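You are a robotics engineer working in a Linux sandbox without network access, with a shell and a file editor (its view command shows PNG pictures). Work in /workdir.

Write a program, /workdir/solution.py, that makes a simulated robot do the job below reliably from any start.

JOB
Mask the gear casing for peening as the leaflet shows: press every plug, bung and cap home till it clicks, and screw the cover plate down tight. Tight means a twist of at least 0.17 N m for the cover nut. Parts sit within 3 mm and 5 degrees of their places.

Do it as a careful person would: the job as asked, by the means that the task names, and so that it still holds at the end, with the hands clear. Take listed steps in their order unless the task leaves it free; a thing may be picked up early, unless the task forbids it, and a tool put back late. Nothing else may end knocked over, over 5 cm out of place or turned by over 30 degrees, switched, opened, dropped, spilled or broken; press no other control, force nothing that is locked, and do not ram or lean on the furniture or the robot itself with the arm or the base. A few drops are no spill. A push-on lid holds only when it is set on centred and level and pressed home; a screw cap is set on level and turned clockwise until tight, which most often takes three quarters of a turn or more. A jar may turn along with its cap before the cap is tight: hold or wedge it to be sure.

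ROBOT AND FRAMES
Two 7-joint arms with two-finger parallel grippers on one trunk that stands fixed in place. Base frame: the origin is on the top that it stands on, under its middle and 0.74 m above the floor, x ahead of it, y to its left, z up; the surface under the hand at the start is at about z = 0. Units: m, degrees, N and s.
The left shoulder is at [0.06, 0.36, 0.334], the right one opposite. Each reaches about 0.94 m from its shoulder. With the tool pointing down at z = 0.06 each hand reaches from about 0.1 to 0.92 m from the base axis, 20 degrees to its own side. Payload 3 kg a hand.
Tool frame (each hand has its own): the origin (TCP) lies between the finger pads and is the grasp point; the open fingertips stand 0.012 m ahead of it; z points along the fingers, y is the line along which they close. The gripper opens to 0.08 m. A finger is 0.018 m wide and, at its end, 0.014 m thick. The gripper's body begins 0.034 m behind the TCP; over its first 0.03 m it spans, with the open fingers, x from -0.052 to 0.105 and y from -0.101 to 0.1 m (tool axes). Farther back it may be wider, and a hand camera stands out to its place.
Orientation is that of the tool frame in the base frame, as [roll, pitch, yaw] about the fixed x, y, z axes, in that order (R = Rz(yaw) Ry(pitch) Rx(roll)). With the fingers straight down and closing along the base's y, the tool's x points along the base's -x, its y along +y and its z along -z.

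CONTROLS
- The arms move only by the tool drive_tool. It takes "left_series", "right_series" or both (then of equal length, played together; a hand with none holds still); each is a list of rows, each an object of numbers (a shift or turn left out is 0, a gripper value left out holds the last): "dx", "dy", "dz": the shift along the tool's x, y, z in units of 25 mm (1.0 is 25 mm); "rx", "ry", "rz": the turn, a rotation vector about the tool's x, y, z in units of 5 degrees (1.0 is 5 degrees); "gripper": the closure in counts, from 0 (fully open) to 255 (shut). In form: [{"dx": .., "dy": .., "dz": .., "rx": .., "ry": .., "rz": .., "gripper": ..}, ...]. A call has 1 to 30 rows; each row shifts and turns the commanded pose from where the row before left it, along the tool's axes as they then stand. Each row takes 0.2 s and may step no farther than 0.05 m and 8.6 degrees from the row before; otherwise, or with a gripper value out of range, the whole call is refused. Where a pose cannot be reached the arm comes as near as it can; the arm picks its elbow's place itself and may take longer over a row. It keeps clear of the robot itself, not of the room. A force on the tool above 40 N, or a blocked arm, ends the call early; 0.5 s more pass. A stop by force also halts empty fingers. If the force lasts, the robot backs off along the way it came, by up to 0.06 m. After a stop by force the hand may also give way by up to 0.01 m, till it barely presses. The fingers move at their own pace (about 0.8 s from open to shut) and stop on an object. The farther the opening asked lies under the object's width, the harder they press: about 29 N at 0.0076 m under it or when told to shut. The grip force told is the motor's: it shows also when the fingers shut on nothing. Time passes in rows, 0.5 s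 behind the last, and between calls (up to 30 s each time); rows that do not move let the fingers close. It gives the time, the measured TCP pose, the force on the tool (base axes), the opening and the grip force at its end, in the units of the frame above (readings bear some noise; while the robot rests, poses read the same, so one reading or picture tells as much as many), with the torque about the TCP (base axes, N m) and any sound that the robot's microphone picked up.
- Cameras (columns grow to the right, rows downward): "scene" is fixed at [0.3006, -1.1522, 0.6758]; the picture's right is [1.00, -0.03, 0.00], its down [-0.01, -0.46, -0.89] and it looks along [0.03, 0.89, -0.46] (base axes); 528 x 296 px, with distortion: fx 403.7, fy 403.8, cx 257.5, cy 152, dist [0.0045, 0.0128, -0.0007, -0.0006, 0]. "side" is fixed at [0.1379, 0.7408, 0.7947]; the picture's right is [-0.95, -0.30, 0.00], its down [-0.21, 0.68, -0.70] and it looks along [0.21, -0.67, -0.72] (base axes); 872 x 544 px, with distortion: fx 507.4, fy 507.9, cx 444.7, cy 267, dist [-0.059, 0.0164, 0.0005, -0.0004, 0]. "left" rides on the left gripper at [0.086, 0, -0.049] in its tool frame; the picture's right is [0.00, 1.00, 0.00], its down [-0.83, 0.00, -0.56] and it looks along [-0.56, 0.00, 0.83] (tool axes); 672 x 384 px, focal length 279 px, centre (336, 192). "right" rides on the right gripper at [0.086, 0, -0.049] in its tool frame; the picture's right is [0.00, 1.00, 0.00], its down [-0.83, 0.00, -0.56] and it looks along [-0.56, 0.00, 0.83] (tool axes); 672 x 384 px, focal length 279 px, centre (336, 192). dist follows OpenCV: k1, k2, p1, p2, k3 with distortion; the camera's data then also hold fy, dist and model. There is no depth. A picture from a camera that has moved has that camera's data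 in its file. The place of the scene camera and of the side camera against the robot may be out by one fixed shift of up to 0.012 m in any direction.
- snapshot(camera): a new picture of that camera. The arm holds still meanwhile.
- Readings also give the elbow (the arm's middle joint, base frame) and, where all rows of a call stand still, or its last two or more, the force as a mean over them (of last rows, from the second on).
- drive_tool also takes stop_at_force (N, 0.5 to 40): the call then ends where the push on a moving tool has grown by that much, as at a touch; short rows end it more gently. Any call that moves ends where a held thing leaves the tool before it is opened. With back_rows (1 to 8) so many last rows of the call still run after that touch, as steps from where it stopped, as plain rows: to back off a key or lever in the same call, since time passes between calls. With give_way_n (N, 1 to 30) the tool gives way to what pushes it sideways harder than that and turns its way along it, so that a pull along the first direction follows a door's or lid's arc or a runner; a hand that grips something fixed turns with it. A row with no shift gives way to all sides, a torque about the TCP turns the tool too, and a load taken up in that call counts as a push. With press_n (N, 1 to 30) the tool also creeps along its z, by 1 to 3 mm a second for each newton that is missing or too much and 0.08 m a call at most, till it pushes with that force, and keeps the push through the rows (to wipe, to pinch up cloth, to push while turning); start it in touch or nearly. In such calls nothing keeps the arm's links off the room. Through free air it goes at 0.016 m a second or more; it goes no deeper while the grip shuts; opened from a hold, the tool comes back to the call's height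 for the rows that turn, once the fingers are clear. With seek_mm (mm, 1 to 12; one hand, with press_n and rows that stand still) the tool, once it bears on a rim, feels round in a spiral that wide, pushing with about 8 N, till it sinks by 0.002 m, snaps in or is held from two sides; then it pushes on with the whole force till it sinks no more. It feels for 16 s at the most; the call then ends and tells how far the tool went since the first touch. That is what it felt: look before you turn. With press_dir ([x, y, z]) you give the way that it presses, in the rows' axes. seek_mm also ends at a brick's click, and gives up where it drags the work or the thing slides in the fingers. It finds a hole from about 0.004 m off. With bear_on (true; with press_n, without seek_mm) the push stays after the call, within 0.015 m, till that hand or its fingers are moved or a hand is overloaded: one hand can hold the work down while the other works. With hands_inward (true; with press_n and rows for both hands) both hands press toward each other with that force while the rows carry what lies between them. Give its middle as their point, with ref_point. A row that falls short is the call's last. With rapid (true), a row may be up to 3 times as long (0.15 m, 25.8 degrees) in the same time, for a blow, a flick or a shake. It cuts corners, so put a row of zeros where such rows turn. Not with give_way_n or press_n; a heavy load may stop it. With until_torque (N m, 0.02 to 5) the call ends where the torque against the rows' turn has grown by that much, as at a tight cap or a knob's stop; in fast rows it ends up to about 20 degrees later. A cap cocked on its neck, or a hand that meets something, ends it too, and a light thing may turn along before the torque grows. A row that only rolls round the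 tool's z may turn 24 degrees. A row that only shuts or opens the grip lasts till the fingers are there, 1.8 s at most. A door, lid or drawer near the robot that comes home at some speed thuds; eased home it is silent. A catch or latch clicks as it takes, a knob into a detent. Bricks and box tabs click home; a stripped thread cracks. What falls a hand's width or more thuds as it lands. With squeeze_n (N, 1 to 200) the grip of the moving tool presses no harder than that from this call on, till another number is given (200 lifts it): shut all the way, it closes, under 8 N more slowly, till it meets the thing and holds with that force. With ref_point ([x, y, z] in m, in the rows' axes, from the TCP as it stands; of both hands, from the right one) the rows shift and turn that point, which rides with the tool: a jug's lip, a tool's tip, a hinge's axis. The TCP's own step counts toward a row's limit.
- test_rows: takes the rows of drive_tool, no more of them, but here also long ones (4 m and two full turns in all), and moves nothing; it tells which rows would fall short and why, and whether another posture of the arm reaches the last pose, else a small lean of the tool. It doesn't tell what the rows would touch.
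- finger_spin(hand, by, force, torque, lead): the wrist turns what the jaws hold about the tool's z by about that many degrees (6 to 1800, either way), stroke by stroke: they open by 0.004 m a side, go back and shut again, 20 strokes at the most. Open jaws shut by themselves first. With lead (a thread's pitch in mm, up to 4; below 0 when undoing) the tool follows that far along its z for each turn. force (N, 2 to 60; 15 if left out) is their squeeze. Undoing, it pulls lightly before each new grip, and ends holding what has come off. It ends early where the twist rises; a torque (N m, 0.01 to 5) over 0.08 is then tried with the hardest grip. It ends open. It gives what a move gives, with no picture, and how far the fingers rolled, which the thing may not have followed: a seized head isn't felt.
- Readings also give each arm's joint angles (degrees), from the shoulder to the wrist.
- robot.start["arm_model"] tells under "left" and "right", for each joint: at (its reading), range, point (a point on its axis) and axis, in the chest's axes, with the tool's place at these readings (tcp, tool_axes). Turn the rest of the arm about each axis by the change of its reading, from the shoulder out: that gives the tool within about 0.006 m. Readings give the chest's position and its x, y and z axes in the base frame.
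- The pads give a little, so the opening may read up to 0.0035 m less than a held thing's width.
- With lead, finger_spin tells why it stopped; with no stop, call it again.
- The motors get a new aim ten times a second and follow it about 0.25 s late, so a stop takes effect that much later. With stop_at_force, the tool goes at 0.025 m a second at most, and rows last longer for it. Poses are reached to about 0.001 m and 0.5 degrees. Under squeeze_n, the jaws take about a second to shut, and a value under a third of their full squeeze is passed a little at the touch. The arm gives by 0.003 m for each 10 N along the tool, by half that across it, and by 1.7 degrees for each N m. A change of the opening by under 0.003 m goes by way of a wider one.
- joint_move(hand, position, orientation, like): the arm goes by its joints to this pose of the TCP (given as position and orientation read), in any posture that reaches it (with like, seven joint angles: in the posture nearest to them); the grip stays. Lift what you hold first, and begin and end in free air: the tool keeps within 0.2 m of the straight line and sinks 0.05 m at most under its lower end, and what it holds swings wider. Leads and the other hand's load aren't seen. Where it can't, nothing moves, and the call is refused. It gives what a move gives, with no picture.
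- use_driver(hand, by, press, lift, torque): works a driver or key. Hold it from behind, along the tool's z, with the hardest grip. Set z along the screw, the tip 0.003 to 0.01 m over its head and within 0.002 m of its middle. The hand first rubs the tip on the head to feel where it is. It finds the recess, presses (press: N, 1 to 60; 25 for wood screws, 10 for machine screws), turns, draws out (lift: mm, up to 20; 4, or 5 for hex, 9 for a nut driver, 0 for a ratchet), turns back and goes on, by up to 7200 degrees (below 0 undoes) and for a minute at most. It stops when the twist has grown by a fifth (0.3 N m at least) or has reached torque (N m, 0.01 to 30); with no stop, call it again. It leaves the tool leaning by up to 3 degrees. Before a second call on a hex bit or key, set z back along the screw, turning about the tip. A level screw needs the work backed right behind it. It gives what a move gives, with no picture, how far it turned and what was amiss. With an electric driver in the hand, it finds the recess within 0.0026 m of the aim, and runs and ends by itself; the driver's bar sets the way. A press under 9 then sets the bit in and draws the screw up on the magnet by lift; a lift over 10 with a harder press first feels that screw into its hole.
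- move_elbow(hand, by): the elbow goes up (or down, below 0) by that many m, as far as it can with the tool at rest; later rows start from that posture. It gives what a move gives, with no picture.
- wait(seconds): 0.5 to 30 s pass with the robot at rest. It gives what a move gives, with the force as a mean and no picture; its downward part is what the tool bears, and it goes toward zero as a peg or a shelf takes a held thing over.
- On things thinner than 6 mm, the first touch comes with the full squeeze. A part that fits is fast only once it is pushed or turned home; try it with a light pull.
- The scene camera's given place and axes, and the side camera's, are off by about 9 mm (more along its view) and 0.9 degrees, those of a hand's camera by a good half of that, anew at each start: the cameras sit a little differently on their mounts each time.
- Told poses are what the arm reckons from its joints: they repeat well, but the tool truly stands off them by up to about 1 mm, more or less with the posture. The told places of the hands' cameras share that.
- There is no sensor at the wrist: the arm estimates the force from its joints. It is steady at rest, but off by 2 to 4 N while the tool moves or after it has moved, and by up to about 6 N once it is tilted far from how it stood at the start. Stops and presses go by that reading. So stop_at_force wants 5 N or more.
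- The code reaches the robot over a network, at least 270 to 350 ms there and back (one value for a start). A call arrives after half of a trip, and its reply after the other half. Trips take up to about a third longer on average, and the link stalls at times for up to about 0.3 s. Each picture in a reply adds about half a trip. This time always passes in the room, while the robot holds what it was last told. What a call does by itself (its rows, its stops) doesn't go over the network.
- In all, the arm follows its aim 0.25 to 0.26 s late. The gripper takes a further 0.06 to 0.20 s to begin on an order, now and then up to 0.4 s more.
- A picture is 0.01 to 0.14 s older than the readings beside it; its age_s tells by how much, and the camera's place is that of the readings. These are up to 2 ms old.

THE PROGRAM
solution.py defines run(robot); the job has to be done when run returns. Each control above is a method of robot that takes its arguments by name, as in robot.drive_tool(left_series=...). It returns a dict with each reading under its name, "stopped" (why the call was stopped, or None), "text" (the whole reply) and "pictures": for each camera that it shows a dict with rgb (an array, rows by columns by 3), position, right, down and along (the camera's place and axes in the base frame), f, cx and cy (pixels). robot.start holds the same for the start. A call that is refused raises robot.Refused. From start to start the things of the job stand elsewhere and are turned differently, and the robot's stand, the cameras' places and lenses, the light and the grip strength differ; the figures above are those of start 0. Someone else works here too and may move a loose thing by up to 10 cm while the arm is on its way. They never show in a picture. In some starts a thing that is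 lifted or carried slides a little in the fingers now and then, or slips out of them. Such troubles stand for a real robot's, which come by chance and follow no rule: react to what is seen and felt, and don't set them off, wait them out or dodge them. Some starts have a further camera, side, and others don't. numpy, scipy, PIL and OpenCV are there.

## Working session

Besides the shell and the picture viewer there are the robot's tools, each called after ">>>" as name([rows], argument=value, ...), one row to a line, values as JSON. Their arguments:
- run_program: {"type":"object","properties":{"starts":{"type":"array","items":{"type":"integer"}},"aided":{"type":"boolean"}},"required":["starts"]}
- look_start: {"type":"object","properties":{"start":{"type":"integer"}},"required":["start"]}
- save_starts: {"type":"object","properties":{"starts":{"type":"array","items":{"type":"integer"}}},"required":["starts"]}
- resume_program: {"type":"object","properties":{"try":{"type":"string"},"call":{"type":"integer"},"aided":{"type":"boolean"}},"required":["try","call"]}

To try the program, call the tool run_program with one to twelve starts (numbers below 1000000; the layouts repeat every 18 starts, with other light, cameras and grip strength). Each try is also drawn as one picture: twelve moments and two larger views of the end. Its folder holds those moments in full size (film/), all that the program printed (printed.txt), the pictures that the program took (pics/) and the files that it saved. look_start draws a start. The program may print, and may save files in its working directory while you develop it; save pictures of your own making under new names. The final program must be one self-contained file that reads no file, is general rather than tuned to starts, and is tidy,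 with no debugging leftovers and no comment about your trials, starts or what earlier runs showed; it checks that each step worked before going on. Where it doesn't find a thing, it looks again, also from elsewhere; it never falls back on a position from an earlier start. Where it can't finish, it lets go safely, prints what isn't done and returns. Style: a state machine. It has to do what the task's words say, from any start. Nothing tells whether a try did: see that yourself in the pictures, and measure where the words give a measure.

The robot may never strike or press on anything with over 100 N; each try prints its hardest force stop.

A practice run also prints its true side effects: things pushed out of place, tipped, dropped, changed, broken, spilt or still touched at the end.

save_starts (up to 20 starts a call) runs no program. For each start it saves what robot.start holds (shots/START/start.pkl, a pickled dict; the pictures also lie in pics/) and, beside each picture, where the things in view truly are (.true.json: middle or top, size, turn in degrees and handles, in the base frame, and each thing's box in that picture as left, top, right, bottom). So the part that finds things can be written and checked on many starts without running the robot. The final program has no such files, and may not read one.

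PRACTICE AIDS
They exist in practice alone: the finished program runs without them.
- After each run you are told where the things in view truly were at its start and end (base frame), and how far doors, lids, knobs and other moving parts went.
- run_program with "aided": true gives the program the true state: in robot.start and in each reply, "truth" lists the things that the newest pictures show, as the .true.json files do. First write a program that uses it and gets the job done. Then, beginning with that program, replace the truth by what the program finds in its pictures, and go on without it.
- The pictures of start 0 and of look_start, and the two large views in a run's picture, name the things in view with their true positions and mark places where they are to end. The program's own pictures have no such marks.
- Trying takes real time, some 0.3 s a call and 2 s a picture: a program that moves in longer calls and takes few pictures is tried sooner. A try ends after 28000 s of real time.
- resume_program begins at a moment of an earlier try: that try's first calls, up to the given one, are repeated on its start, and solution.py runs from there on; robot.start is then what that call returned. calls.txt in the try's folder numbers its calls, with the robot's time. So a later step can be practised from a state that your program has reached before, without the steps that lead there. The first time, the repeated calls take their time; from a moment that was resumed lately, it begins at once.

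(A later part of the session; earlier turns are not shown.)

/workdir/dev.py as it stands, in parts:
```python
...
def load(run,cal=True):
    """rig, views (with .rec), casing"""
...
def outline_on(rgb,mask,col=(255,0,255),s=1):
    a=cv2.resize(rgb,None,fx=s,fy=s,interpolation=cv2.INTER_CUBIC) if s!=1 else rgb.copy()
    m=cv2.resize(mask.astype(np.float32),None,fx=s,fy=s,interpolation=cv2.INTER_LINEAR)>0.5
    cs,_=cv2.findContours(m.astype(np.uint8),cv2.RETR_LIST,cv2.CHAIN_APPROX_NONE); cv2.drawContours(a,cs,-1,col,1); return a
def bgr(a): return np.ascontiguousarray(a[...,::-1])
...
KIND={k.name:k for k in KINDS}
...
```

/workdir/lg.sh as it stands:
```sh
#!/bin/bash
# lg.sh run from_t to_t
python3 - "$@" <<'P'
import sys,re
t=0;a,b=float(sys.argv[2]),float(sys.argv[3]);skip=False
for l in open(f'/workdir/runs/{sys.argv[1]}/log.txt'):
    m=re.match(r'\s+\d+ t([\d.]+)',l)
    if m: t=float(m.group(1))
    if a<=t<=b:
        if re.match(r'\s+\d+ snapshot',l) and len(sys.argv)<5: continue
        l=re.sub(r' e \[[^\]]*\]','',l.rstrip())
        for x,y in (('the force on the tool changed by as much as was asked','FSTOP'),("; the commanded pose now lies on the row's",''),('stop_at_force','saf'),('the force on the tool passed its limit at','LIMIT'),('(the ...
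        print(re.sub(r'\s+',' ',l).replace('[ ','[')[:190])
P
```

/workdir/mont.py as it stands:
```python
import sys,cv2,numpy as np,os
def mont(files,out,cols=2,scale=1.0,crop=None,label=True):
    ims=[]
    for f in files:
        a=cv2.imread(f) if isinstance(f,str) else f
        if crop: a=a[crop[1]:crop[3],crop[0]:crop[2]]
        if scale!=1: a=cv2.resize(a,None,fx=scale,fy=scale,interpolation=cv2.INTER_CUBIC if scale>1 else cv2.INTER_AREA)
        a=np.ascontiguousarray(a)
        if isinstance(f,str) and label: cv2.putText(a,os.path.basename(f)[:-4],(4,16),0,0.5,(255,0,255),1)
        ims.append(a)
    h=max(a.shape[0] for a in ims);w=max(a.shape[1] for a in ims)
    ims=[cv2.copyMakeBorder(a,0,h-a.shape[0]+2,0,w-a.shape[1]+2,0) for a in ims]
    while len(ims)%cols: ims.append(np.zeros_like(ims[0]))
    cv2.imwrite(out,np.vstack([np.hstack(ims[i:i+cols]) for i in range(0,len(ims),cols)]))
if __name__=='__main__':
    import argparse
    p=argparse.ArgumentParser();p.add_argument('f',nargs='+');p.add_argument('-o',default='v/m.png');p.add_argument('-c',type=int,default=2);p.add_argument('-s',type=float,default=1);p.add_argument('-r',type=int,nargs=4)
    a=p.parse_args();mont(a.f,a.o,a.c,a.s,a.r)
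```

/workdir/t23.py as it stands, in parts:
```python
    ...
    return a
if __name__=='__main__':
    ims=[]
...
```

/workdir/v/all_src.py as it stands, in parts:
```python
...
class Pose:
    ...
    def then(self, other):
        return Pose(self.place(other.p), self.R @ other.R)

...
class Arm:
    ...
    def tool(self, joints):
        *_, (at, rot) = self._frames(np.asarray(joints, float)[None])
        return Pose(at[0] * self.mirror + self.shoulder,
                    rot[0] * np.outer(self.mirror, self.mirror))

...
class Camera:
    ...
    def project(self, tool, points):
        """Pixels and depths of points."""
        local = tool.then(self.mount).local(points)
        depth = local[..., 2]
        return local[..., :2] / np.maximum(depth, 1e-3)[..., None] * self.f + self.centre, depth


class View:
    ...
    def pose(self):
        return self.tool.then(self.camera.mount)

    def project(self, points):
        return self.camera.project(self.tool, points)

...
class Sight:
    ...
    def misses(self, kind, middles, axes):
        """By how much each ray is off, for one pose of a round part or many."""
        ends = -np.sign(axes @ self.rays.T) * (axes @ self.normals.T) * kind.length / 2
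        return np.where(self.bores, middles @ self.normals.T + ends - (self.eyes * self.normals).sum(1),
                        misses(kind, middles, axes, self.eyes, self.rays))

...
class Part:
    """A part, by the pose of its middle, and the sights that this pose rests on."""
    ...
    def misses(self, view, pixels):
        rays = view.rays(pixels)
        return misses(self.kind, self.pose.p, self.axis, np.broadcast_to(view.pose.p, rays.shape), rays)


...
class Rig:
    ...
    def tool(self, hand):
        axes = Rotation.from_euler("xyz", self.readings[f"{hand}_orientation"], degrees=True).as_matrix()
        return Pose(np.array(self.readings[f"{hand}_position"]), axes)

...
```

```bash
cd /workdir; ./lg.sh 019_start22 150 275 | cut -c1-175 | head -120
```

```text
 76 t152.0 joint r [282.6 223.4 199.8] q [64 32 7 91 -6 76 -2] d2 F [-0.9 -1.2 0.2] g80.0/0
 79 t157.0 joint r [627.8 -54.7 345.6] q [-9 17 39 100 -4 62 -5] d1 F [0. -2.2 0. ] g80.0/0
 80 t161.7 joint r [369.3 -817.5 318. ] q [-139 7 85 120 -7 58 -22] d2 F [-0.6 -1.3 1.6] g80.0/0
 81 t167.6 joint l [282.4 204.5 200.2] q [33 -29 8 167 -8 57 -30] d1 F [-0.7 1.7 0.3] g80.0/0
 84 t171.7 joint l [290. 214.2 199.7] q [21 -28 8 166 14 59 18] d1 F [-1.9 -0.7 0.4] g80.0/0
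 calibrate 0.25376185327097184
 casing [289.9 219.2 0. ] -0.07
 small plug [430.7 243.2 16.3] t0 n7
 small bung [164.9 49.3 16.4] t0 n6
 stud cap [441.2 88.2 11.2] t0 n6 4.5
 cover nut [423. 45.1 7.5] t1 n6
 small plug [330.3 423.2 28.1] t1 n5
 small plug [375.8 428.7 16. ] t1 n6
 small plug [438.1 562.5 16.2] t0 n5
 stud cap [287.3 43. 11.5] t0 n6 7.0
 cover nut [469.2 -66.7 7.4] t1 n6
 large bung [377.6 -93.5 19.9] t0 n6
 wide plug [153.9 486.7 15.9] t1 n4
 wide plug [470.9 457.3 15.9] t1 n4
 small plug [342.9 586.7 7.3] t96 n4
 small plug [286. 637.7 16. ] t0 n3
 stud cap [140.5 -156. 11.2] t1 n4 1.5
 stud cap [199.9 -161.6 15.1] t0 n4 2.2
 cover plate [296.3 -301.6 5. ] t0 n13
CHOOSE
 plan left cover plate [296.3 -301.6 5. ] t0 -> [289.8 126.7 67. ] cost 4.4 1.0 0.4 th28 o1.5 z16.6 w18 cpu 0.7
APPROACH cover plate
 87 t193.5 joint l [294.8 -301.5 149.9] q [51 46 18 79 15 66 63] d1 F [-1.3 0.5 1.7] g80.0/0
 88 t195.1 drive4 l [294.4 -301.8 65.9] q [52 54 17 78 14 60 61] F [-2.2 -0.4 2.2] g64.0/0
 plan left cover plate [295.8 -301.9 3.5] t0 -> [289.8 126.7 67. ] cost 4.9 0.8 0.5 th28 o1.5 z18.1 w18 cpu 0.4
GRIP cover plate
 90 t199.7 drive15 l [294.1 -302.3 16.6] q [53 60 16 75 14 58 60] F [-0.2 -0.5 4.5] g64.0/0 {'saf': 10}
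 91 t201.6 drive1 l [294. -302.2 16.6] q [53 60 16 75 14 58 60] F [-0.4 -0.9 3.8] g45.4/24
 92 t203.6 drive6 l [294.4 -301.7 149.7] q [51 46 18 79 15 66 63] F [-0.7 -2. 1.6] g45.4/24
 held [-7.7 0. 10.7] lean 28.1 0.0
CARRY cover plate
 93 t206.8 joint l [288. 126.9 149.8] q [16 -6 22 154 23 57 21] d1 F [-0.2 -1.8 2.1] g45.0/23
 94 t208.2 drive3 l [288.1 126.5 115.4] q [17 1 22 154 22 50 21] F [-1. 0.1 0.8] g45.0/23
 in_hand True
PRINT The cover plate has shifted in the fingers.
 held [-9.4 0.1 13.9] lean 27.9 -0.0 shift [0. 0. 0.]
REPLAN cover plate
 96 t210.1 drive3 l [287.9 126.7 149.7] q [17 -6 22 154 23 56 21] F [-0.4 0.3 1.1] g45.0/22
CARRY cover plate
 97 t215.2 joint l [421.8 -320.4 149.3] q [78 48 -16 79 -20 45 -98] d1 F [0.5 3.1 -1.2] g45.0/23
 98 t216.8 drive4 l [421.6 -319.7 72.3] q [77 56 -15 77 -22 40 -95] F [2. 2.6 -2.5] g45.0/23
 in_hand True
PRINT The cover plate has shifted in the fingers.
 held [-9.8 0.1 14. ] lean 27.4 -0.0 shift
REPLAN cover plate
 100 t219.1 drive4 l [421.5 -320.1 149.6] q [78 48 -16 80 -20 44 -99] F [-1.6 3.4 -1.3] g45.0/23
CARRY cover plate
 101 t221.3 drive4 l [422.6 -320. 72.3] q [76 56 -15 77 -21 40 -96] F [0.2 0.9 0.3] g45.0/23
 in_hand True
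PRINT The cover plate has shifted in the fingers.
 held [-9.8 0.1 14.1] lean 27.3 -0.0 shift
REPLAN cover plate
 103 t223.4 drive4 l [421.8 -319.7 150.1] q [78 48 -16 79 -19 45 -99] F [-0.8 1.4 0.4] g45.0/23
CARRY cover plate
 104 t225.6 drive4 l [421.9 -320. 73. ] q [77 56 -15 77 -20 40 -96] F [1. 0.7 -2. ] g45.0/24
 in_hand True
PRINT The cover plate has shifted in the fingers.
 held [-9.9 0.1 14.2] lean 27.1 -0.0 shift
REPLAN cover plate
 106 t227.8 drive4 l [422.1 -320.2 150.2] q [76 48 -14 79 -21 45 -98] F [0. 1.5 0.5] g45.0/23
CARRY cover plate
 107 t230.1 drive4 l [422.1 -319.9 72.5] q [77 56 -15 77 -20 40 -96] F [-1.8 1.3 0.1] g45.0/23
 in_hand True
PRINT The cover plate has shifted in the fingers.
 held [-9.9 0.1 14.3] lean 27.0 -0.0 shift
REPLAN cover plate
 109 t232.1 drive4 l [422.7 -319.9 149.6] q [76 48 -14 79 -21 45 -98] F [-1.5 0.5 0.1] g45.0/23
CARRY cover plate
 110 t234.4 drive4 l [422.4 -320.1 72.7] q [77 56 -15 77 -20 40 -96] F [1.2 2.3 -0.9] g45.0/23
 in_hand True
PRINT The cover plate has shifted in the fingers.
 held [-10. 0.1 14.3] lean 27.0 -0.0 shift
REPLAN cover plate
 112 t236.6 drive4 l [422.1 -319.7 149.9] q [76 48 -14 79 -21 45 -98] F [0.6 3.8 -1.7] g45.0/23
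CARRY cover plate
 113 t238.9 drive4 l [421.9 -319.6 73.3] q [77 56 -16 77 -20 40 -96] F [0.8 3. -0.7] g45.0/22
 in_hand True
PRINT The cover plate has shifted in the fingers.
 held [-10. 0.1 14.4] lean 27.1 -0.0 shift
REPLAN cover plate
 115 t241.2 drive4 l [422. -320. 149.7] q [77 48 -14 79 -21 45 -98] F [0.3 0.3 0.1] g45.0/22
CARRY cover plate
 116 t243.5 drive4 l [422.1 -319.9 72.7] q [77 56 -16 77 -20 39 -96] F [0.9 2.8 -0.2] g45.0/23
 in_hand True
PRINT The cover plate has shifted in the fingers.
 held [-9.9 0.1 14.4] lean 26.9 -0.0 shift
LAY cover plate
 118 t246.5 drive27 l [419.6 -317.1 70.8] q [73 81 -18 26 -7 85 -63] F [-0.7 0.3 1.4] g45.0/23 {'saf': 6} left hand out of reach, approached as far as the arm can: row 8 (row 
 119 t248.8 drive6 l [422.1 -318.9 149.7] q [74 74 -22 28 -3 90 -66] F [-0.1 2.4 1. ] g54.0/0
EXAMINE cover plate
 120 t251.3 joint l [416.6 -318.5 150.3] q [61 52 2 66 -2 62 -117] d1 F [-0.6 2. 1.5] g54.0/0
 123 t256.2 joint l [418.4 -320.7 149.8] q [62 53 1 64 -1 63 -27] d1 F [-0.4 1.4 0. ] g54.0/0
 casing [289.9 219.2 0. ] -0.07
CHOOSE
SEARCH
 126 t262.4 joint l [294.6 210.2 200.1] q [37 -26 -1 164 -9 58 -18] d0 F [-1.1 -1.3 2. ] g54.0/0
 129 t267.1 joint l [379.6 560.1 300.2] q [-28 -8 3 131 -13 88 -21] d1 F [-1.4 -1.1 2. ] g54.0/0
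 132 t270.5 joint l [399.5 500.6 299.6] q [-24 -26 2 149 -1 63 -22] d1 F [-1.6 2.5 1. ] g54.0/0
 135 t274.7 joint l [400. 179.7 299.6] q [25 -22 2 146 4 64 24] d0 F [-1.3 2.7 0.9] g54.0/0
```

```bash
cd /workdir; for s in 19 23 25; do echo == $s; grep -n -B12 -A16 "cover plate doesn't" runs/019_start$s/log.txt | grep -v "plug\|cap\|bung\|nut\|snapshot" | cut -c1-170; done
```

```text
== 19
55-    cover plate [ 292.  -264.9    9. ] t0 n16 
56-CHOOSE 
57-  plan left cover plate [ 292.  -264.9    9. ] t0 -> [339.8 -73.3  67. ] cost 2.9 0.8 0.3 th0 o0.0 z13.6 w14 cpu 0.3
58-APPROACH cover plate
59-  50 t121.2 joint l [ 292.1 -265.1  150.1] q [ 65  33   5 100  -4  48 -18] d0 F [-1.2  1.   0.2] g80.1/0 e [ 0.1 -0.2  0.1] 
60-  51 t122.9 drive4 l [ 291.5 -265.1   67.4] q [ 65  41   5  99  -6  40 -17]  F [-1.2  0.   0.3] g59.8/0 e [-0.5 -0.2 -0.2] 
62:PRINT The cover plate doesn't lie as planned.
63-  53 t125.4 drive4 l [ 292.1 -264.3  150.1] q [ 64  33   6 100  -5  48 -17]  F [-1.1 -0.5 -1.1] g59.8/0 e [0.1 0.6 0.1] 
64-CHOOSE 
65-SEARCH 
66-  54 t127.7 joint l [344.9  10.2 200.3] q [ 44   4   7 132  -3  61  -6] d1 F [-0.8 -0.6 -1.2] g59.8/0 e [ 0.1 -0.3  0.3] 
68-  57 t133.2 joint l [344.8  27.8 199.9] q [ 39  -7   7 150  32  36  80] d4 F [-0.9 -0.2 -1.1] g59.8/0 e [-0.  -0.  -0.1] 
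70-  60 t138.8 joint l [379.6 560.5 300.3] q [-28  -8   3 131 -13  88 -21] d2 F [-0.6 -0.8 -0.9] g59.8/0 e [-0.4  0.5  0.3] 
72-  63 t142.5 joint l [400.4 499.7 300.3] q [-24 -26   2 149  -2  63 -21] d0 F [-1.3 -0.1 -0.5] g59.8/0 e [ 0.4 -0.3  0.3] 
74-  66 t146.9 joint l [400.  179.6 299.9] q [ 25 -22   2 146   4  64  24] d1 F [-0.6 -0.4 -1. ] g59.8/0 e [ 0.  -0.4 -0.1] 
76-  69 t150.7 joint l [330.  209.7 270.3] q [ 20  -9   0 139  14  93  15] d0 F [-1.2 -1.7 -0.5] g59.8/0 e [ 0.  -0.3  0.3] 
78-  72 t158.4 joint l [369.1 817.5 318. ] q [-139    7   85  120   -6   58  -22] d3 F [-0.8  0.2 -1.3] g59.8/0 e [-0.5  0.   0.2] 
== 23
54-    cover plate [ 304.8 -117.2    9.3] t1 n16 
55-CHOOSE 
56-  plan left cover plate [ 304.8 -117.2    9.3] t1 -> [340.   76.2  67. ] cost 3.9 1.1 1.1 th0 o0.0 z13.6 w14 cpu 0.4
57-APPROACH cover plate
58-  49 t115.3 joint l [ 304.4 -117.7  149.4] q [ 56  15   6 129  -3  37 -24] d0 F [-1.   0.5  0.9] g79.9/0 e [-0.4 -0.4 -0.6] 
59-  50 t116.9 drive4 l [ 304.6 -117.1   67.8] q [ 57  25   6 129  -6  27 -22]  F [0.2 0.  0.2] g60.0/0 e [-0.2  0.2 -0.1] 
61:PRINT The cover plate doesn't lie as planned.
62-  52 t119.2 drive4 l [ 304.6 -117.   149.7] q [ 55  14   8 130  -4  37 -24]  F [-0.3  0.2  0.5] g60.0/0 e [-0.2  0.3 -0.3] 
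63-CHOOSE 
64-SEARCH 
65-  53 t121.2 joint l [344.8 160.6 199.8] q [ 33 -13   5 152  -7  57 -18] d1 F [-0.2 -0.1 -0.3] g60.0/0 e [-0.2  0.5 -0.2] 
67-  56 t125.9 joint l [345.  177.7 200.2] q [ 19 -23   8 164  31  44  63] d0 F [-0.9 -0.4 -1. ] g60.0/0 e [0.  0.3 0.2] 
69-  59 t130.7 joint l [379.8 561.  300.2] q [-27  -8   2 131 -13  88 -21] d2 F [ 0.  -0.9  0.2] g60.0/0 e [-0.2  1.   0.2] 
71-  62 t134.1 joint l [400.2 499.8 299.7] q [-23 -26   2 149  -2  63 -21] d0 F [-0.8  0.6 -0.5] g60.0/0 e [ 0.2 -0.2 -0.3] 
73-  65 t138.3 joint l [399.7 179.8 300. ] q [ 25 -22   2 146   4  64  24] d0 F [-0.4  0.1  0.9] g60.0/0 e [-0.3 -0.2 -0. ] 
75-  68 t141.8 joint l [330.  210.2 270.2] q [ 20  -9  -1 139  14  93  15] d1 F [-0.4 -1.7  0.5] g60.0/0 e [-0.   0.2  0.2] 
77-  71 t149.0 joint l [369.3 817.4 317.9] q [-139    7   84  120   -7   58  -22] d2 F [-0.7 -0.1  0.8] g60.0/0 e [-0.2 -0.1 -0.1] 
== 25
55-    cover plate [ 303.6 -245.9    8.9] t0 n16 
56-CHOOSE 
57-  plan left cover plate [ 303.6 -245.9    8.9] t0 -> [339.7 -23.4  67. ] cost 2.6 0.3 0.5 th0 o0.0 z13.6 w18 cpu 0.4
58-APPROACH cover plate
59-  50 t119.2 joint l [ 303.3 -246.4  149.8] q [ 66  31   2 103  -2  46  54] d1 F [0.2 0.2 1.7] g80.0/0 e [-0.3 -0.5 -0.2] 
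60-  51 t120.8 drive4 l [ 303.7 -246.1   67. ] q [ 66  39   2 103  -2  38  55]  F [0.2 2.6 1.6] g64.0/0 e [ 0.1 -0.2 -0.5] 
62:PRINT The cover plate doesn't lie as planned.
63-  53 t123.1 drive4 l [ 303.6 -246.2  150.2] q [ 66  31   2 103  -2  46  55]  F [-0.2  0.8  0.8] g64.0/0 e [ 0.  -0.3  0.2] 
64-CHOOSE 
65-SEARCH 
66-  54 t125.8 joint l [344.6  61.  200.1] q [ 61  -2 -13 140  -5  60  -9] d2 F [-0.1  0.6  0.7] g64.0/0 e [-0.1  0.5  0.1] 
68-  57 t130.7 joint l [344.9  78.2 199.8] q [ 34 -13   7 156  32  38  75] d0 F [0.6 1.1 0.8] g64.0/0 e [ 0.2  0.4 -0.2] 
70-  60 t135.8 joint l [379.8 560.  300.3] q [-27  -8   2 131 -13  88 -21] d2 F [3.7 1.2 0.1] g64.0/0 e [-0.2  0.   0.3] 
72-  63 t139.3 joint l [400.1 500.3 300.1] q [-23 -26   2 149  -2  63 -20] d0 F [1.4 0.5 0.6] g64.0/0 e [0.1 0.3 0.1] 
74-  66 t143.5 joint l [399.5 180.  300.3] q [ 25 -22   2 146   4  64  24] d0 F [1.  1.4 1.6] g64.0/0 e [-0.5 -0.   0.3] 
76-  69 t147.1 joint l [330.3 209.8 270.5] q [ 21  -9  -1 139  14  93  15] d1 F [2.8 0.7 1.8] g64.0/0 e [ 0.3 -0.2  0.5] 
78-  72 t154.4 joint l [369.5 817.2 318.3] q [-139    7   85  120   -7   58  -22] d2 F [-0.1  0.7  0.6] g64.0/0 e [-0.2 -0.1  0.3] 
```

```bash
cd /workdir; for s in 18 19 20 21 22 23 24 25 26 27 28 29; do echo == $s $(tail -3 runs/019_start$s/log.txt | grep -o " t[0-9.]* " | tail -1); cut -c1-110 runs/019_start$s/printed.txt | uniq -c -f1; done
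```

```text
== 18 t1137.1
      1 [550] The wide plug has shifted in the fingers.
      3 [566] The wide plug didn't go home.
      1 [607] The wide plug has shifted in the fingers.
      1 [1137] The casing is masked.
== 19 t1386.4
      1 [123] The cover plate doesn't lie as planned.
      1 [620] The fingers didn't get the wide plug.
      1 [953] The small plug has left the fingers.
      1 [1056] Halted in carry: stopped (right hand): the held thing left the tool; the commanded pose is now the meas
      1 [1056] The small plug has left the fingers.
      1 [1386] The casing is masked.
== 20 t1010.5
      1 [1010] The casing is masked.
== 21 t897.2
      1 [897] The casing is masked.
== 22 t1179.0
      1 [80] Halted in survey: stopped (right hand): the force on the tool passed its limit at 40 N (the readings are 
      8 [208] The cover plate has shifted in the fingers.
      1 [891] The stud cap didn't go home.
      1 [999] The small plug has shifted in the fingers.
      1 [1179] The casing is masked.
== 23 t1356.4
      1 [117] The cover plate doesn't lie as planned.
      1 [1356] Not done: small plug.
== 24 t1037.8
      4 [149] The cover plate has shifted in the fingers.
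      1 [166] The cover plate has left the fingers.
      2 [447] The cover nut has shifted in the fingers.
      1 [1038] The casing is masked.
== 25 t1147.6
      1 [121] The cover plate doesn't lie as planned.
      1 [724] The stud cap has shifted in the fingers.
      1 [745] The stud cap didn't go home.
      1 [1148] The casing is masked.
== 26 t935.3
      1 [319] The cover nut has shifted in the fingers.
      1 [680] The stud cap has shifted in the fingers.
      2 [699] The stud cap didn't go home.
      1 [935] The casing is masked.
== 27 t1144.0
      1 [134] The cover plate has left the fingers.
      1 [604] The small bung has shifted in the fingers.
      1 [633] The large bung has left the fingers.
      1 [792] The wide plug has shifted in the fingers.
      1 [1144] The casing is masked.
== 28 t1025.8
      1 [769] The stud cap doesn't lie as planned.
      1 [1026] The casing is masked.
== 29 t1189.7
      1 [503] The large bung has shifted in the fingers.
      1 [1059] Halted in carry: stopped (right hand): the held thing left the tool; the commanded pose is now the meas
      1 [1060] The small plug has left the fingers.
      1 [1190] The casing is masked.
```

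```bash
cd /workdir; for s in 19 23 25; do grep -n "cover plate \[" runs/019_start$s/log.txt | cut -c1-120|head -5; done; cat > t30.py <<'E'
from dev import *
ims=[]
for s,n in ((19,52),(23,51),(25,52)):
    rig,V,casing=load(f'019_start{s}')
    i=[r['n'] for r in V.recs].index(n); ims.append(bgr(V[i].rgb))
cv2.imwrite('v/a.png',np.hstack(ims)[:,:])
E
python3 t30.py
```

```text
55:    cover plate [ 292.  -264.9    9. ] t0 n16 
57:  plan left cover plate [ 292.  -264.9    9. ] t0 -> [339.8 -73.3  67. ] cost 2.9 0.8 0.3 th0 o0.0 z13.6 w14 cpu 0.3
104:    cover plate [ 301.5 -328.4    8.3] t1 n10 
106:  plan left cover plate [ 301.5 -328.4    8.3] t1 -> [339.8 -73.3  67. ] cost 4.0 1.2 0.7 th0 o0.0 z15.1 w18 cpu 0.2
114:  plan left cover plate [ 301.7 -328.2    8.2] t1 -> [339.8 -73.3  67. ] cost 3.2 0.7 0.3 th0 o0.0 z15.1 w18 cpu 0.4
54:    cover plate [ 304.8 -117.2    9.3] t1 n16 
56:  plan left cover plate [ 304.8 -117.2    9.3] t1 -> [340.   76.2  67. ] cost 3.9 1.1 1.1 th0 o0.0 z13.6 w14 cpu 0.4
103:    cover plate [ 313.1 -175.7    9.1] t0 n10 
105:  plan left cover plate [ 313.1 -175.7    9.1] t0 -> [340.   76.2  67. ] cost 4.0 0.7 1.5 th0 o0.0 z13.6 w18 cpu 0.2
112:  plan left cover plate [ 313.  -176.     8.3] t0 -> [340.   76.2  67. ] cost 3.6 0.2 1.2 th0 o0.0 z15.1 w18 cpu 0.5
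55:    cover plate [ 303.6 -245.9    8.9] t0 n16 
57:  plan left cover plate [ 303.6 -245.9    8.9] t0 -> [339.7 -23.4  67. ] cost 2.6 0.3 0.5 th0 o0.0 z13.6 w18 cpu 0.4
104:    cover plate [ 349.1 -293.6    8.9] t0 n10 
106:  plan left cover plate [ 349.1 -293.6    8.9] t0 -> [339.7 -23.4  67. ] cost 3.7 1.0 0.9 th0 o0.0 z13.6 w18 cpu 0.2
113:  plan left cover plate [ 349.2 -293.2    7.6] t0 -> [339.7 -23.4  67. ] cost 3.3 0.5 0.6 th0 o0.0 z15.1 w18 cpu 0.6
```

View /workdir/v/a.png

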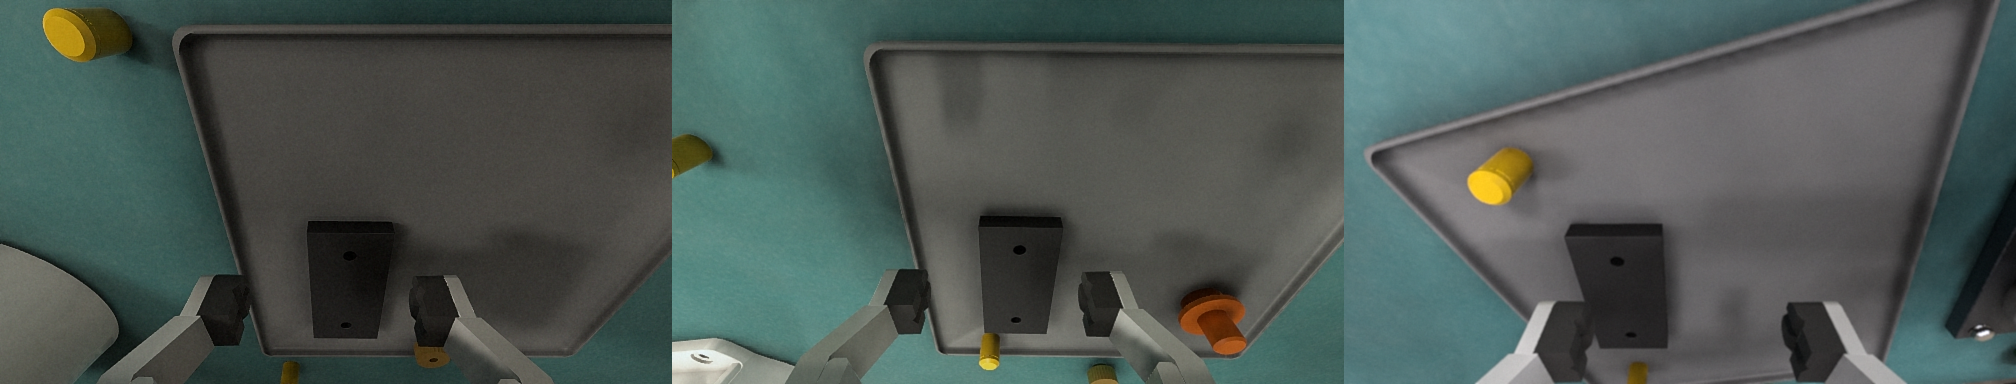

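```bash
cd /workdir; ./lg.sh 019_start18 525 625 | cut -c1-185
```

```text
 229 t528.7 joint l [443.9 483.5 209.8] q [-15 -13 -3 154 -1 40 -167] d3 F [0.2 0.4 0.3] g34.8/0
 casing [339.7 68.8 0. ] 0.02
 small plug [440.4 445.8 16.7] t0 n6
 wide plug [387.5 483.6 16. ] t5 n6
 wide plug [393.9 454.7 12.9] t74 n5
CHOOSE
 plan left wide plug [393.9 454.7 12.9] t74 -> [362.7 195.8 68.5] cost 6.5 0.8 0.9 th70 o10.5 z28.7 w14 cpu 1.0
APPROACH wide plug
 232 t534.8 joint l [395.9 463.8 150.3] q [-20 -6 3 154 2 47 -102] d0 F [1.2 -0.4 1.2] g34.8/0
 233 t536.5 drive4 l [396. 464.2 75.3] q [-20 7 2 154 1 34 -102] F [-1. 1.1 1.2] g29.8/0
 plan left wide plug [393.9 454.6 12.9] t74 -> [362.7 195.8 68.5] cost 6.2 0.7 0.7 th70 o10.5 z28.7 w14 cpu 0.5
GRIP wide plug
 235 t541.4 drive15 l [396.5 464.2 26.3] q [-20 17 2 152 0 26 -101] F [-0.1 0.1 1.3] g29.8/0 {'saf': 10}
 236 t542.8 drive1 l [396.4 464.2 26.2] q [-20 17 2 152 0 26 -101] F [-0.2 0.1 0.9] g14.4/30
 237 t544.9 drive6 l [395.4 464.3 149.9] q [-20 -6 2 154 1 47 -102] F [0.8 0.2 -1.2] g14.4/30
 held [-8.3 -0. 14.4] lean 70.2 0.0
CARRY wide plug
 238 t549.0 joint l [368. 201. 149.9] q [-13 17 16 139 41 84 21] d0 F [0.2 3.6 -0.6] g14.6/30
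 239 t550.5 drive3 l [369.8 203.1 105.6] q [-12 25 15 137 41 80 18] F [0.4 2.5 -0.5] g14.6/30
 in_hand True
PRINT The wide plug has shifted in the fingers.
 held [-13.5 -0.1 25.8] lean 55.4 0.2 shift [0.3 0.1 0. ]
REPLAN wide plug
 241 t552.5 drive3 l [368. 200.8 150.2] q [-13 17 16 139 42 84 21] F [1.3 3.6 -0.9] g14.6/30
CARRY wide plug
 242 t554.8 joint l [329.7 192.4 150.3] q [26 14 0 134 9 87 6] d0 F [-0.2 0.2 -0.7] g14.6/30
 243 t556.2 drive3 l [329.8 192.3 119.2] q [26 18 0 133 9 83 5] F [-0.6 0.8 0.5] g14.6/30
 in_hand True
 held [-13.7 -0.1 23.4] lean 55.8 0.1 shift [-0.2 0. 0. ]
SET wide plug
 245 t561.0 drive17 l [327.6 192.7 93.5] q [26 22 1 133 9 81 5] F [-3.3 2.8 17.6] g14.6/30 {'saf': 22}
 246 t562.5 drive3 l [327.7 192.5 92.1] q [26 23 1 132 9 81 5] F [-4.9 4.1 26.5] g14.6/30 {'saf': 32}
 247 t563.7 drive2 l [327.3 192.5 93.8] q [26 22 1 133 9 80 5] F [-0.2 0.9 -1.3] g14.6/30
 248 t565.5 drive5 l [327.7 192.7 102. ] q [26 21 1 133 9 81 5] F [-0.2 1.1 -1. ] g14.6/30 {'saf': 8}
PRINT The wide plug didn't go home.
REPLAN wide plug
 249 t567.2 drive4 l [329.7 192.5 150.7] q [25 14 1 133 9 88 6] F [-0.4 0.1 -2.8] g14.6/30
CARRY wide plug
 250 t568.7 joint l [327.9 198.8 150. ] q [13 10 2 141 25 82 15] d0 F [-0.9 1.1 -0.9] g14.6/30
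 251 t570.1 drive3 l [327.5 199. 117.9] q [14 15 3 140 25 77 13] F [-0.7 2.4 0. ] g14.6/30
 in_hand True
 held [-13.6 -0.1 24.5] lean 55.6 0.1 shift [-0.1 0. 0. ]
SET wide plug
 253 t574.7 drive16 l [328.9 199.2 92.3] q [14 19 3 139 26 75 12] F [-2.6 2.1 15.1] g14.6/30 {'saf': 22}
 254 t576.2 drive3 l [329. 198.9 92. ] q [14 19 3 139 26 75 12] F [-5.2 3.1 27.1] g14.6/30 {'saf': 32}
 255 t577.4 drive2 l [328.8 198.7 93.9] q [14 19 3 140 26 74 12] F [-0.1 1.2 -0.8] g14.6/30
 256 t579.2 drive5 l [329.4 199. 101.6] q [13 17 3 140 26 76 13] F [-0.5 1.2 -2. ] g14.6/30 {'saf': 8}
PRINT The wide plug didn't go home.
REPLAN wide plug
 257 t580.9 drive4 l [328.1 198.5 150.3] q [13 10 3 141 25 82 15] F [-0.9 1.1 -2.5] g14.6/30
CARRY wide plug
 258 t582.5 joint l [325.4 204.8 149.4] q [9 2 -1 152 44 73 21] d3 F [1.1 1.4 0.9] g14.6/30
 259 t583.9 drive3 l [325.7 204.4 118.5] q [9 8 0 151 45 69 17] F [0.5 2. 0.2] g14.6/30
 in_hand True
 held [-13.6 -0. 23.7] lean 55.5 -0.0 shift [0.1 0.1 0. ]
SET wide plug
 261 t588.6 drive16 l [325.7 204.1 92.3] q [6 13 3 150 46 66 15] F [-2.4 1.5 16.6] g14.6/30 {'saf': 22}
 262 t590.0 drive3 l [325.6 203.8 91.9] q [6 14 3 150 46 67 15] F [-4.8 1.5 27.3] g14.6/30 {'saf': 32}
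 263 t591.2 drive2 l [325.4 204.4 93.5] q [6 13 3 150 46 66 15] F [0.6 2. 0.3] g14.6/30
 264 t593.1 drive5 l [325.5 204.4 101.4] q [6 11 3 151 46 67 16] F [0.6 2.5 -2.3] g14.6/30 {'saf': 8}
PRINT The wide plug didn't go home.
REPLAN wide plug
 265 t594.8 drive4 l [325.6 205.4 150. ] q [6 2 2 152 43 73 21] F [1. 2.3 -1.4] g14.6/30
CARRY wide plug
 266 t604.6 joint l [550.3 431.3 150.5] q [-38 23 15 123 46 71 36] d1 F [1.3 3.7 -0.8] g14.6/30
 267 t606.7 drive3 l [549.6 431.4 91.6] q [-38 31 14 121 47 66 32] F [1.9 2.9 1.1] g14.6/30
 in_hand True
PRINT The wide plug has shifted in the fingers.
 held [-7.3 0. 16.5] lean 41.4 -0.1 shift
REPLAN wide plug
 269 t608.8 drive3 l [549.6 432.1 150.4] q [-38 23 14 123 47 71 36] F [1.6 2.9 0.7] g14.6/30
CARRY wide plug
 270 t617.4 joint l [554. 424.2 149.9] q [-16 27 1 109 19 82 21] d0 F [1. 1.7 -0.8] g14.6/30
 271 t619.0 drive4 l [554. 424. 84.3] q [-16 34 1 109 20 75 19] F [0.5 2.1 1.3] g14.6/30
 in_hand True
 held [-7.3 0.1 17.4] lean 44.2 0.0 shift
LAY wide plug
 273 t623.4 drive15 l [554.8 424.8 35.3] q [-16 42 1 104 20 75 17] F [1.1 1.7 -0.5] g0.0/24 {'saf': 6} STOP 15 (left): the held thing left the tool
```

```bash
cd /workdir; ./lg.sh 019_start24 130 200 | grep -v "^ small\|^ stud\|^ wide\|^ large" | cut -c1-165|head -60; ./lg.sh 019_start26 665 745 | cut -c1-185
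```

```text
 53 t135.9 drive16 l [442. -295.9 21.8] q [49 64 18 67 -27 51 -186] F [-0.2 0.4 2. ] g60.1/0 {'saf': 10}
 54 t137.7 drive1 l [442.1 -295.9 21.8] q [49 64 18 67 -27 51 -186] F [0.3 0.2 1.6] g45.4/42
 55 t139.7 drive6 l [441.9 -290.4 150.3] q [46 50 22 73 -25 60 -187] F [0.6 2. 0.1] g45.4/42
 held [-0.4 -0. 13.6] lean 0.9 -0.0
CARRY cover plate
 56 t142.4 joint l [510.3 -167.3 262.7] q [32 26 21 98 -17 50 -125] d1 F [0.2 1.2 1.7] g45.4/42
 57 t144.7 joint l [624.8 270.6 323.6] q [10 -1 1 124 -14 46 -79] d1 F [-0.2 0.2 0.1] g45.4/42
 58 t147.2 joint l [439.5 470. 150.3] q [-4 -5 -12 156 -3 30 -14] d7 F [0.9 1.3 0. ] g45.4/42
 59 t148.9 drive4 l [440. 470.3 67.7] q [-5 11 -10 156 6 15 -20] F [0.9 1.5 1.7] g45.4/42
 in_hand True
PRINT The cover plate has shifted in the fingers.
 held [-1.4 0.4 14.6] lean -0.1 -4.2 shift
REPLAN cover plate
 61 t151.2 drive4 l [439.8 469.8 150.5] q [-4 -5 -13 156 -3 30 -14] F [1.4 1. 1.3] g45.4/42
CARRY cover plate
 62 t152.8 joint l [438.8 469.5 150.2] q [-4 -6 -13 157 -3 28 -14] d5 F [-0.5 1. 0.3] g45.4/42
 63 t154.5 drive4 l [438.6 470.3 70.1] q [-8 10 -7 156 4 14 -19] F [-0.6 0.5 0.2] g45.4/42
 in_hand True
PRINT The cover plate has shifted in the fingers.
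 held [-1.4 0.5 14.6] lean -0.1 -4.3 shift
REPLAN cover plate
 65 t156.7 drive4 l [438.3 469.9 149.7] q [-7 -6 -9 157 -2 28 -14] F [0.6 0.6 0.8] g45.4/42
CARRY cover plate
 66 t158.8 drive4 l [438.5 469.8 70. ] q [-7 10 -8 156 5 14 -19] F [-0.9 0.3 1.5] g45.4/42
 in_hand True
PRINT The cover plate has shifted in the fingers.
 held [-1.4 0.5 14.5] lean -0.2 -4.5 shift
REPLAN cover plate
 68 t161.1 drive4 l [438.3 469.6 150. ] q [-7 -6 -10 157 -2 28 -14] F [0.7 -0.2 1.1] g45.4/42
CARRY cover plate
 69 t163.1 drive4 l [438.6 469.8 69.6] q [-7 10 -8 156 5 13 -20] F [0.1 0.4 3.1] g45.4/41
 in_hand True
PRINT The cover plate has shifted in the fingers.
 held [-1.3 0.5 14.5] lean -0.2 -4.6 shift
REPLAN cover plate
 71 t166.3 drive4 l [438.5 470.1 150.6] q [-6 -6 -11 157 -3 28 -14] F [0.7 1.2 0.9] g0.0/33 heard: thud STOP 4 (left): the held thing left the tool
PRINT The cover plate has left the fingers.
 72 t168.2 drive2 l [438.5 470.1 150.5] q [-6 -6 -11 157 -3 28 -14] F [0.5 0.9 1.1] g54.7/0
SEARCH
 73 t171.1 joint l [345.2 -39.5 199.8] q [47 10 8 124 -3 64 -3] d1 F [0.3 1.5 3. ] g54.7/0
 76 t176.0 joint l [345.4 -21.8 199.4] q [64 -2 -13 144 30 35 86] d22 F [-0.2 0.3 1.1] g54.7/0
 79 t181.7 joint l [379.9 560.7 299.9] q [-30 -8 5 131 -13 88 -21] d0 F [0.9 0.7 0.8] g54.7/0
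 82 t185.3 joint l [399.8 500.1 300.1] q [-24 -26 2 149 -2 63 -21] d0 F [0.5 0.8 1.1] g54.7/0
 85 t189.6 joint l [399.8 179.5 299.9] q [25 -22 2 146 5 64 24] d0 F [0.8 1.2 -0.1] g54.7/0
 88 t193.3 joint l [329.9 209.7 269.6] q [20 -9 0 139 14 93 15] d1 F [1.7 1.9 1.1] g54.7/0
 281 t668.8 drive14 l [132.4 -246. 18.3] q [17 74 58 114 -73 26 -21] F [0.8 -0.8 1.1] g28.6/0 {'saf': 10}
 282 t670.2 drive1 l [132.6 -246. 18.7] q [17 74 58 114 -73 26 -21] F [1.4 -0.4 2.5] g14.3/33
 283 t672.3 drive6 l [132.8 -245.5 150.4] q [8 66 73 120 -63 36 -22] F [1.4 -0.5 0.7] g14.3/33
 held [3.3 0. 5.8] lean -28.1 -0.0
CARRY stud cap
 284 t674.1 joint l [227.9 -301.2 154.6] q [28 48 54 101 -46 46 -52] d1 F [0.3 0.3 0.1] g14.3/33
 285 t678.3 joint l [270. 32.6 150.3] q [52 6 8 138 -9 63 -189] d2 F [-0.5 0.6 0.6] g14.3/33
 286 t679.8 drive3 l [270. 32.5 106.8] q [51 12 8 139 -10 57 -187] F [-0.7 0.7 1.4] g14.3/33
 in_hand True
PRINT The stud cap has shifted in the fingers.
 held [4.7 0. 7.3] lean -41.8 -0.1 shift [-0. 0.1 0. ]
REPLAN stud cap
 288 t681.8 drive3 l [269.3 32.5 150.1] q [51 6 9 139 -9 63 -188] F [-1. -0.4 1. ] g14.3/33
CARRY stud cap
 289 t684.7 joint l [256.5 -2.7 190.6] q [11 18 68 134 -52 86 -195] d1 F [-0.2 1. 1.6] g14.3/33
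 290 t686.3 joint l [268.8 31.9 150.5] q [-10 37 84 142 -67 88 -196] d1 F [-0.3 -1.1 0.8] g14.3/32
 291 t687.7 drive3 l [268.8 32.1 108.5] q [-3 40 74 141 -72 86 -192] F [0.1 -0.7 1.6] g14.3/33
 in_hand True
 held [4.6 0.1 7.5] lean -41.1 -0.3 shift [0. 0. 0.]
SET stud cap
 293 t693.4 drive21 l [269.1 30.7 75.9] q [1 43 68 140 -76 84 -189] F [0.7 0.7 5.4] g14.3/33 {'saf': 22} STOP 21 (left): FSTOP line, as far along as the tool got
 294 t695.8 drive8 l [269.5 30.7 74. ] q [2 43 68 140 -76 84 -189] F [1.3 6.6 31.1] g14.3/33 {'saf': 32}
 295 t697.0 drive2 l [269.1 31. 74.2] q [2 43 68 140 -76 84 -189] F [0.6 -1. -1.3] g14.3/33 heard: snap
 296 t698.9 drive5 l [269.1 30.9 83.7] q [1 42 69 140 -75 84 -190] F [0.7 0.6 0.8] g14.0/33 {'saf': 8} heard: pop
PRINT The stud cap didn't go home.
REPLAN stud cap
 297 t700.5 drive4 l [267.8 32. 149.4] q [-10 36 84 142 -67 87 -196] F [-0.1 -1.3 1.7] g14.0/33
CARRY stud cap
 298 t702.9 joint l [373.2 -172.4 292.2] q [29 14 42 116 -64 58 -184] d0 F [1. -0.2 0.8] g14.0/33
 299 t707.1 joint l [509.1 116.1 184.9] q [105 14 -74 142 -96 20 -199] d2 F [0.8 -0.2 1.5] g14.0/33
 300 t709.6 joint l [268.3 33.3 150.3] q [157 41 -96 154 -112 -9 -191] d4 F [1.8 -0.2 0.1] g14.0/33
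 301 t711.0 drive3 l [268.7 32.6 108.7] q [146 31 -82 152 -118 4 -185] F [1.8 -0.9 0.8] g14.0/33
 in_hand True
 held [4.4 0.1 6.3] lean -40.3 -0.3 shift [0. 0. 0.]
SET stud cap
 303 t716.8 drive22 l [268.8 31.8 74.4] q [133 29 -66 150 -123 9 -179] F [1.3 -0.3 -0.1] g14.0/33 {'saf': 22} STOP 22 (left): FSTOP line, as far along as the tool got
 304 t719.0 drive7 l [268.9 31.8 74.2] q [132 28 -66 150 -124 10 -178] F [0.9 0.3 0. ] g14.0/33 {'saf': 32} STOP 7 (left): FSTOP line, as far along as the tool got
 305 t720.2 drive2 l [268.9 31.9 74.3] q [132 28 -66 150 -124 10 -178] F [0.9 0.3 -0.3] g14.0/33
 306 t722.0 drive5 l [268.9 32.5 82.1] q [135 28 -69 151 -122 9 -180] F [1.5 -0.2 0. ] g14.0/33 {'saf': 8}
PRINT The stud cap didn't go home.
REPLAN stud cap
 307 t723.7 drive4 l [268.7 33.8 150.1] q [156 39 -95 152 -120 -9 -183] F [-0.2 0.4 0. ] g14.0/33
CARRY stud cap
 308 t725.8 joint l [238.6 -148.4 167.1] q [131 25 -63 130 -126 0 -175] d1 F [0.7 -1.2 0.5] g14.0/33
 309 t730.1 joint l [269.4 33.2 150.3] q [18 -6 38 155 -155 10 -193] d1 F [0.8 0. 0.8] g14.0/33
 310 t731.5 drive3 l [268.9 33.1 107.4] q [17 3 38 156 -155 20 -197] F [2.2 0.3 0.7] g14.0/33
 in_hand True
 held [4.3 0.1 6.1] lean -39.5 -0.3 shift [0. 0. 0.]
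SET stud cap
 312 t737.1 drive21 l [269.4 32.2 74.4] q [18 11 37 155 -155 26 -200] F [1.9 0. 20.2] g14.0/33 {'saf': 22} heard: snap
RELEASE stud cap
 313 t739.7 drive5 l [268.5 33.2 149.3] q [18 -6 38 155 -156 10 -193] F [0.3 -1. -0.4] g23.2/0
 shows_at ('stud cap', np.True_)
CHOOSE
 plan left small plug [507.9 302.9 16.2] t0 -> [413.1 -58. 68.5] cost 2.9 1.6 0.5 th0 o0.0 z27.2 w18 cpu 1.5
APPROACH small plug
```

```bash
cd /workdir; cat t23.py | head -30; cat > t30.py <<'E'
from dev import *
def draw(v,kind,pose,S=3):
    px,_=v.project(pose.p); c=np.rint(px).astype(int)
    yy,xx=np.indices(v.shade.shape); P=np.c_[xx.ravel(),yy.ravel()].astype(float)
    m=(Part(kind,pose).misses(v,P)<0).reshape(v.shade.shape)
    a=outline_on(bgr(v.rgb),m,s=S)
    x0,y0=336-75,384-190
    return a[y0*S:(y0+190)*S,x0*S:(x0+150)*S]
if __name__=='__main__':
    ims=[]
    for s,ns in ((18,(240,244,268,272)),):
        rig,V,casing=load(f'019_start{s}')
        for n in ns:
            i=[r['n'] for r in V.recs].index(n); v=V[i]; k,p,R=v.rec['held']
            ims.append(draw(v,KIND[k],v.tool.then(Pose(p,R))))
    cv2.imwrite('v/a.png',np.hstack(ims))
E
python3 t30.py
```

```text
from dev import *
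def crop(v,p,r=0.022,S=110):
    c,d=v.project(p)
    if d<0.03 or not v.shows(p[None])[0]: return None
    h=r*v.camera.f/d
    M=np.array([[S/(2*h),0,-(c[0]-h)*S/(2*h)],[0,S/(2*h),-(c[1]-h)*S/(2*h)]])
    a=cv2.warpAffine(bgr(v.rgb),M,(S,S),flags=cv2.INTER_CUBIC)
    cv2.putText(a,'%.0f'%(np.linalg.norm(p-v.pose.p)*1000),(2,10),0,0.35,(255,0,255))
    return a
if __name__=='__main__':
    ims=[]
    for s,p in [(8,(225,-315,10)),(12,(235,-370,11)),(0,(161,-149,8)),(3,(401,-99,12)),(6,(576,-268,8)),(11,(465,-491,7))]:
        rig,V,casing=load(SURVEYS[s]);p=np.array(p)/1000
        vs=sorted(V[-14:]+V.first,key=lambda v:np.linalg.norm(v.pose.p-p))
        c=[a for a in (crop(v,p) for v in vs) if a is not None][:8]
        ims+=c+[np.zeros((110,110,3),np.uint8)]*(8-len(c))
    rig,V,casing=load('015_start0');p=np.array([161,-149,8])/1000
    idx=[i for i,r in enumerate(V.recs) if r['state'] in('examine','approach','carry','release')][:24]
    c=[a for a in (crop(V[i],p) for i in idx) if a is not None][:8];ims+=c+[np.zeros((110,110,3),np.uint8)]*(8-len(c))
    p=np.array([309.7,-31,83])/1000
    c=[a for a in (crop(V[i],p) for i in idx[8:]) if a is not None][:8];ims+=c+[np.zeros((110,110,3),np.uint8)]*(8-len(c))
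    mont(ims,'v/m.png',8)
```

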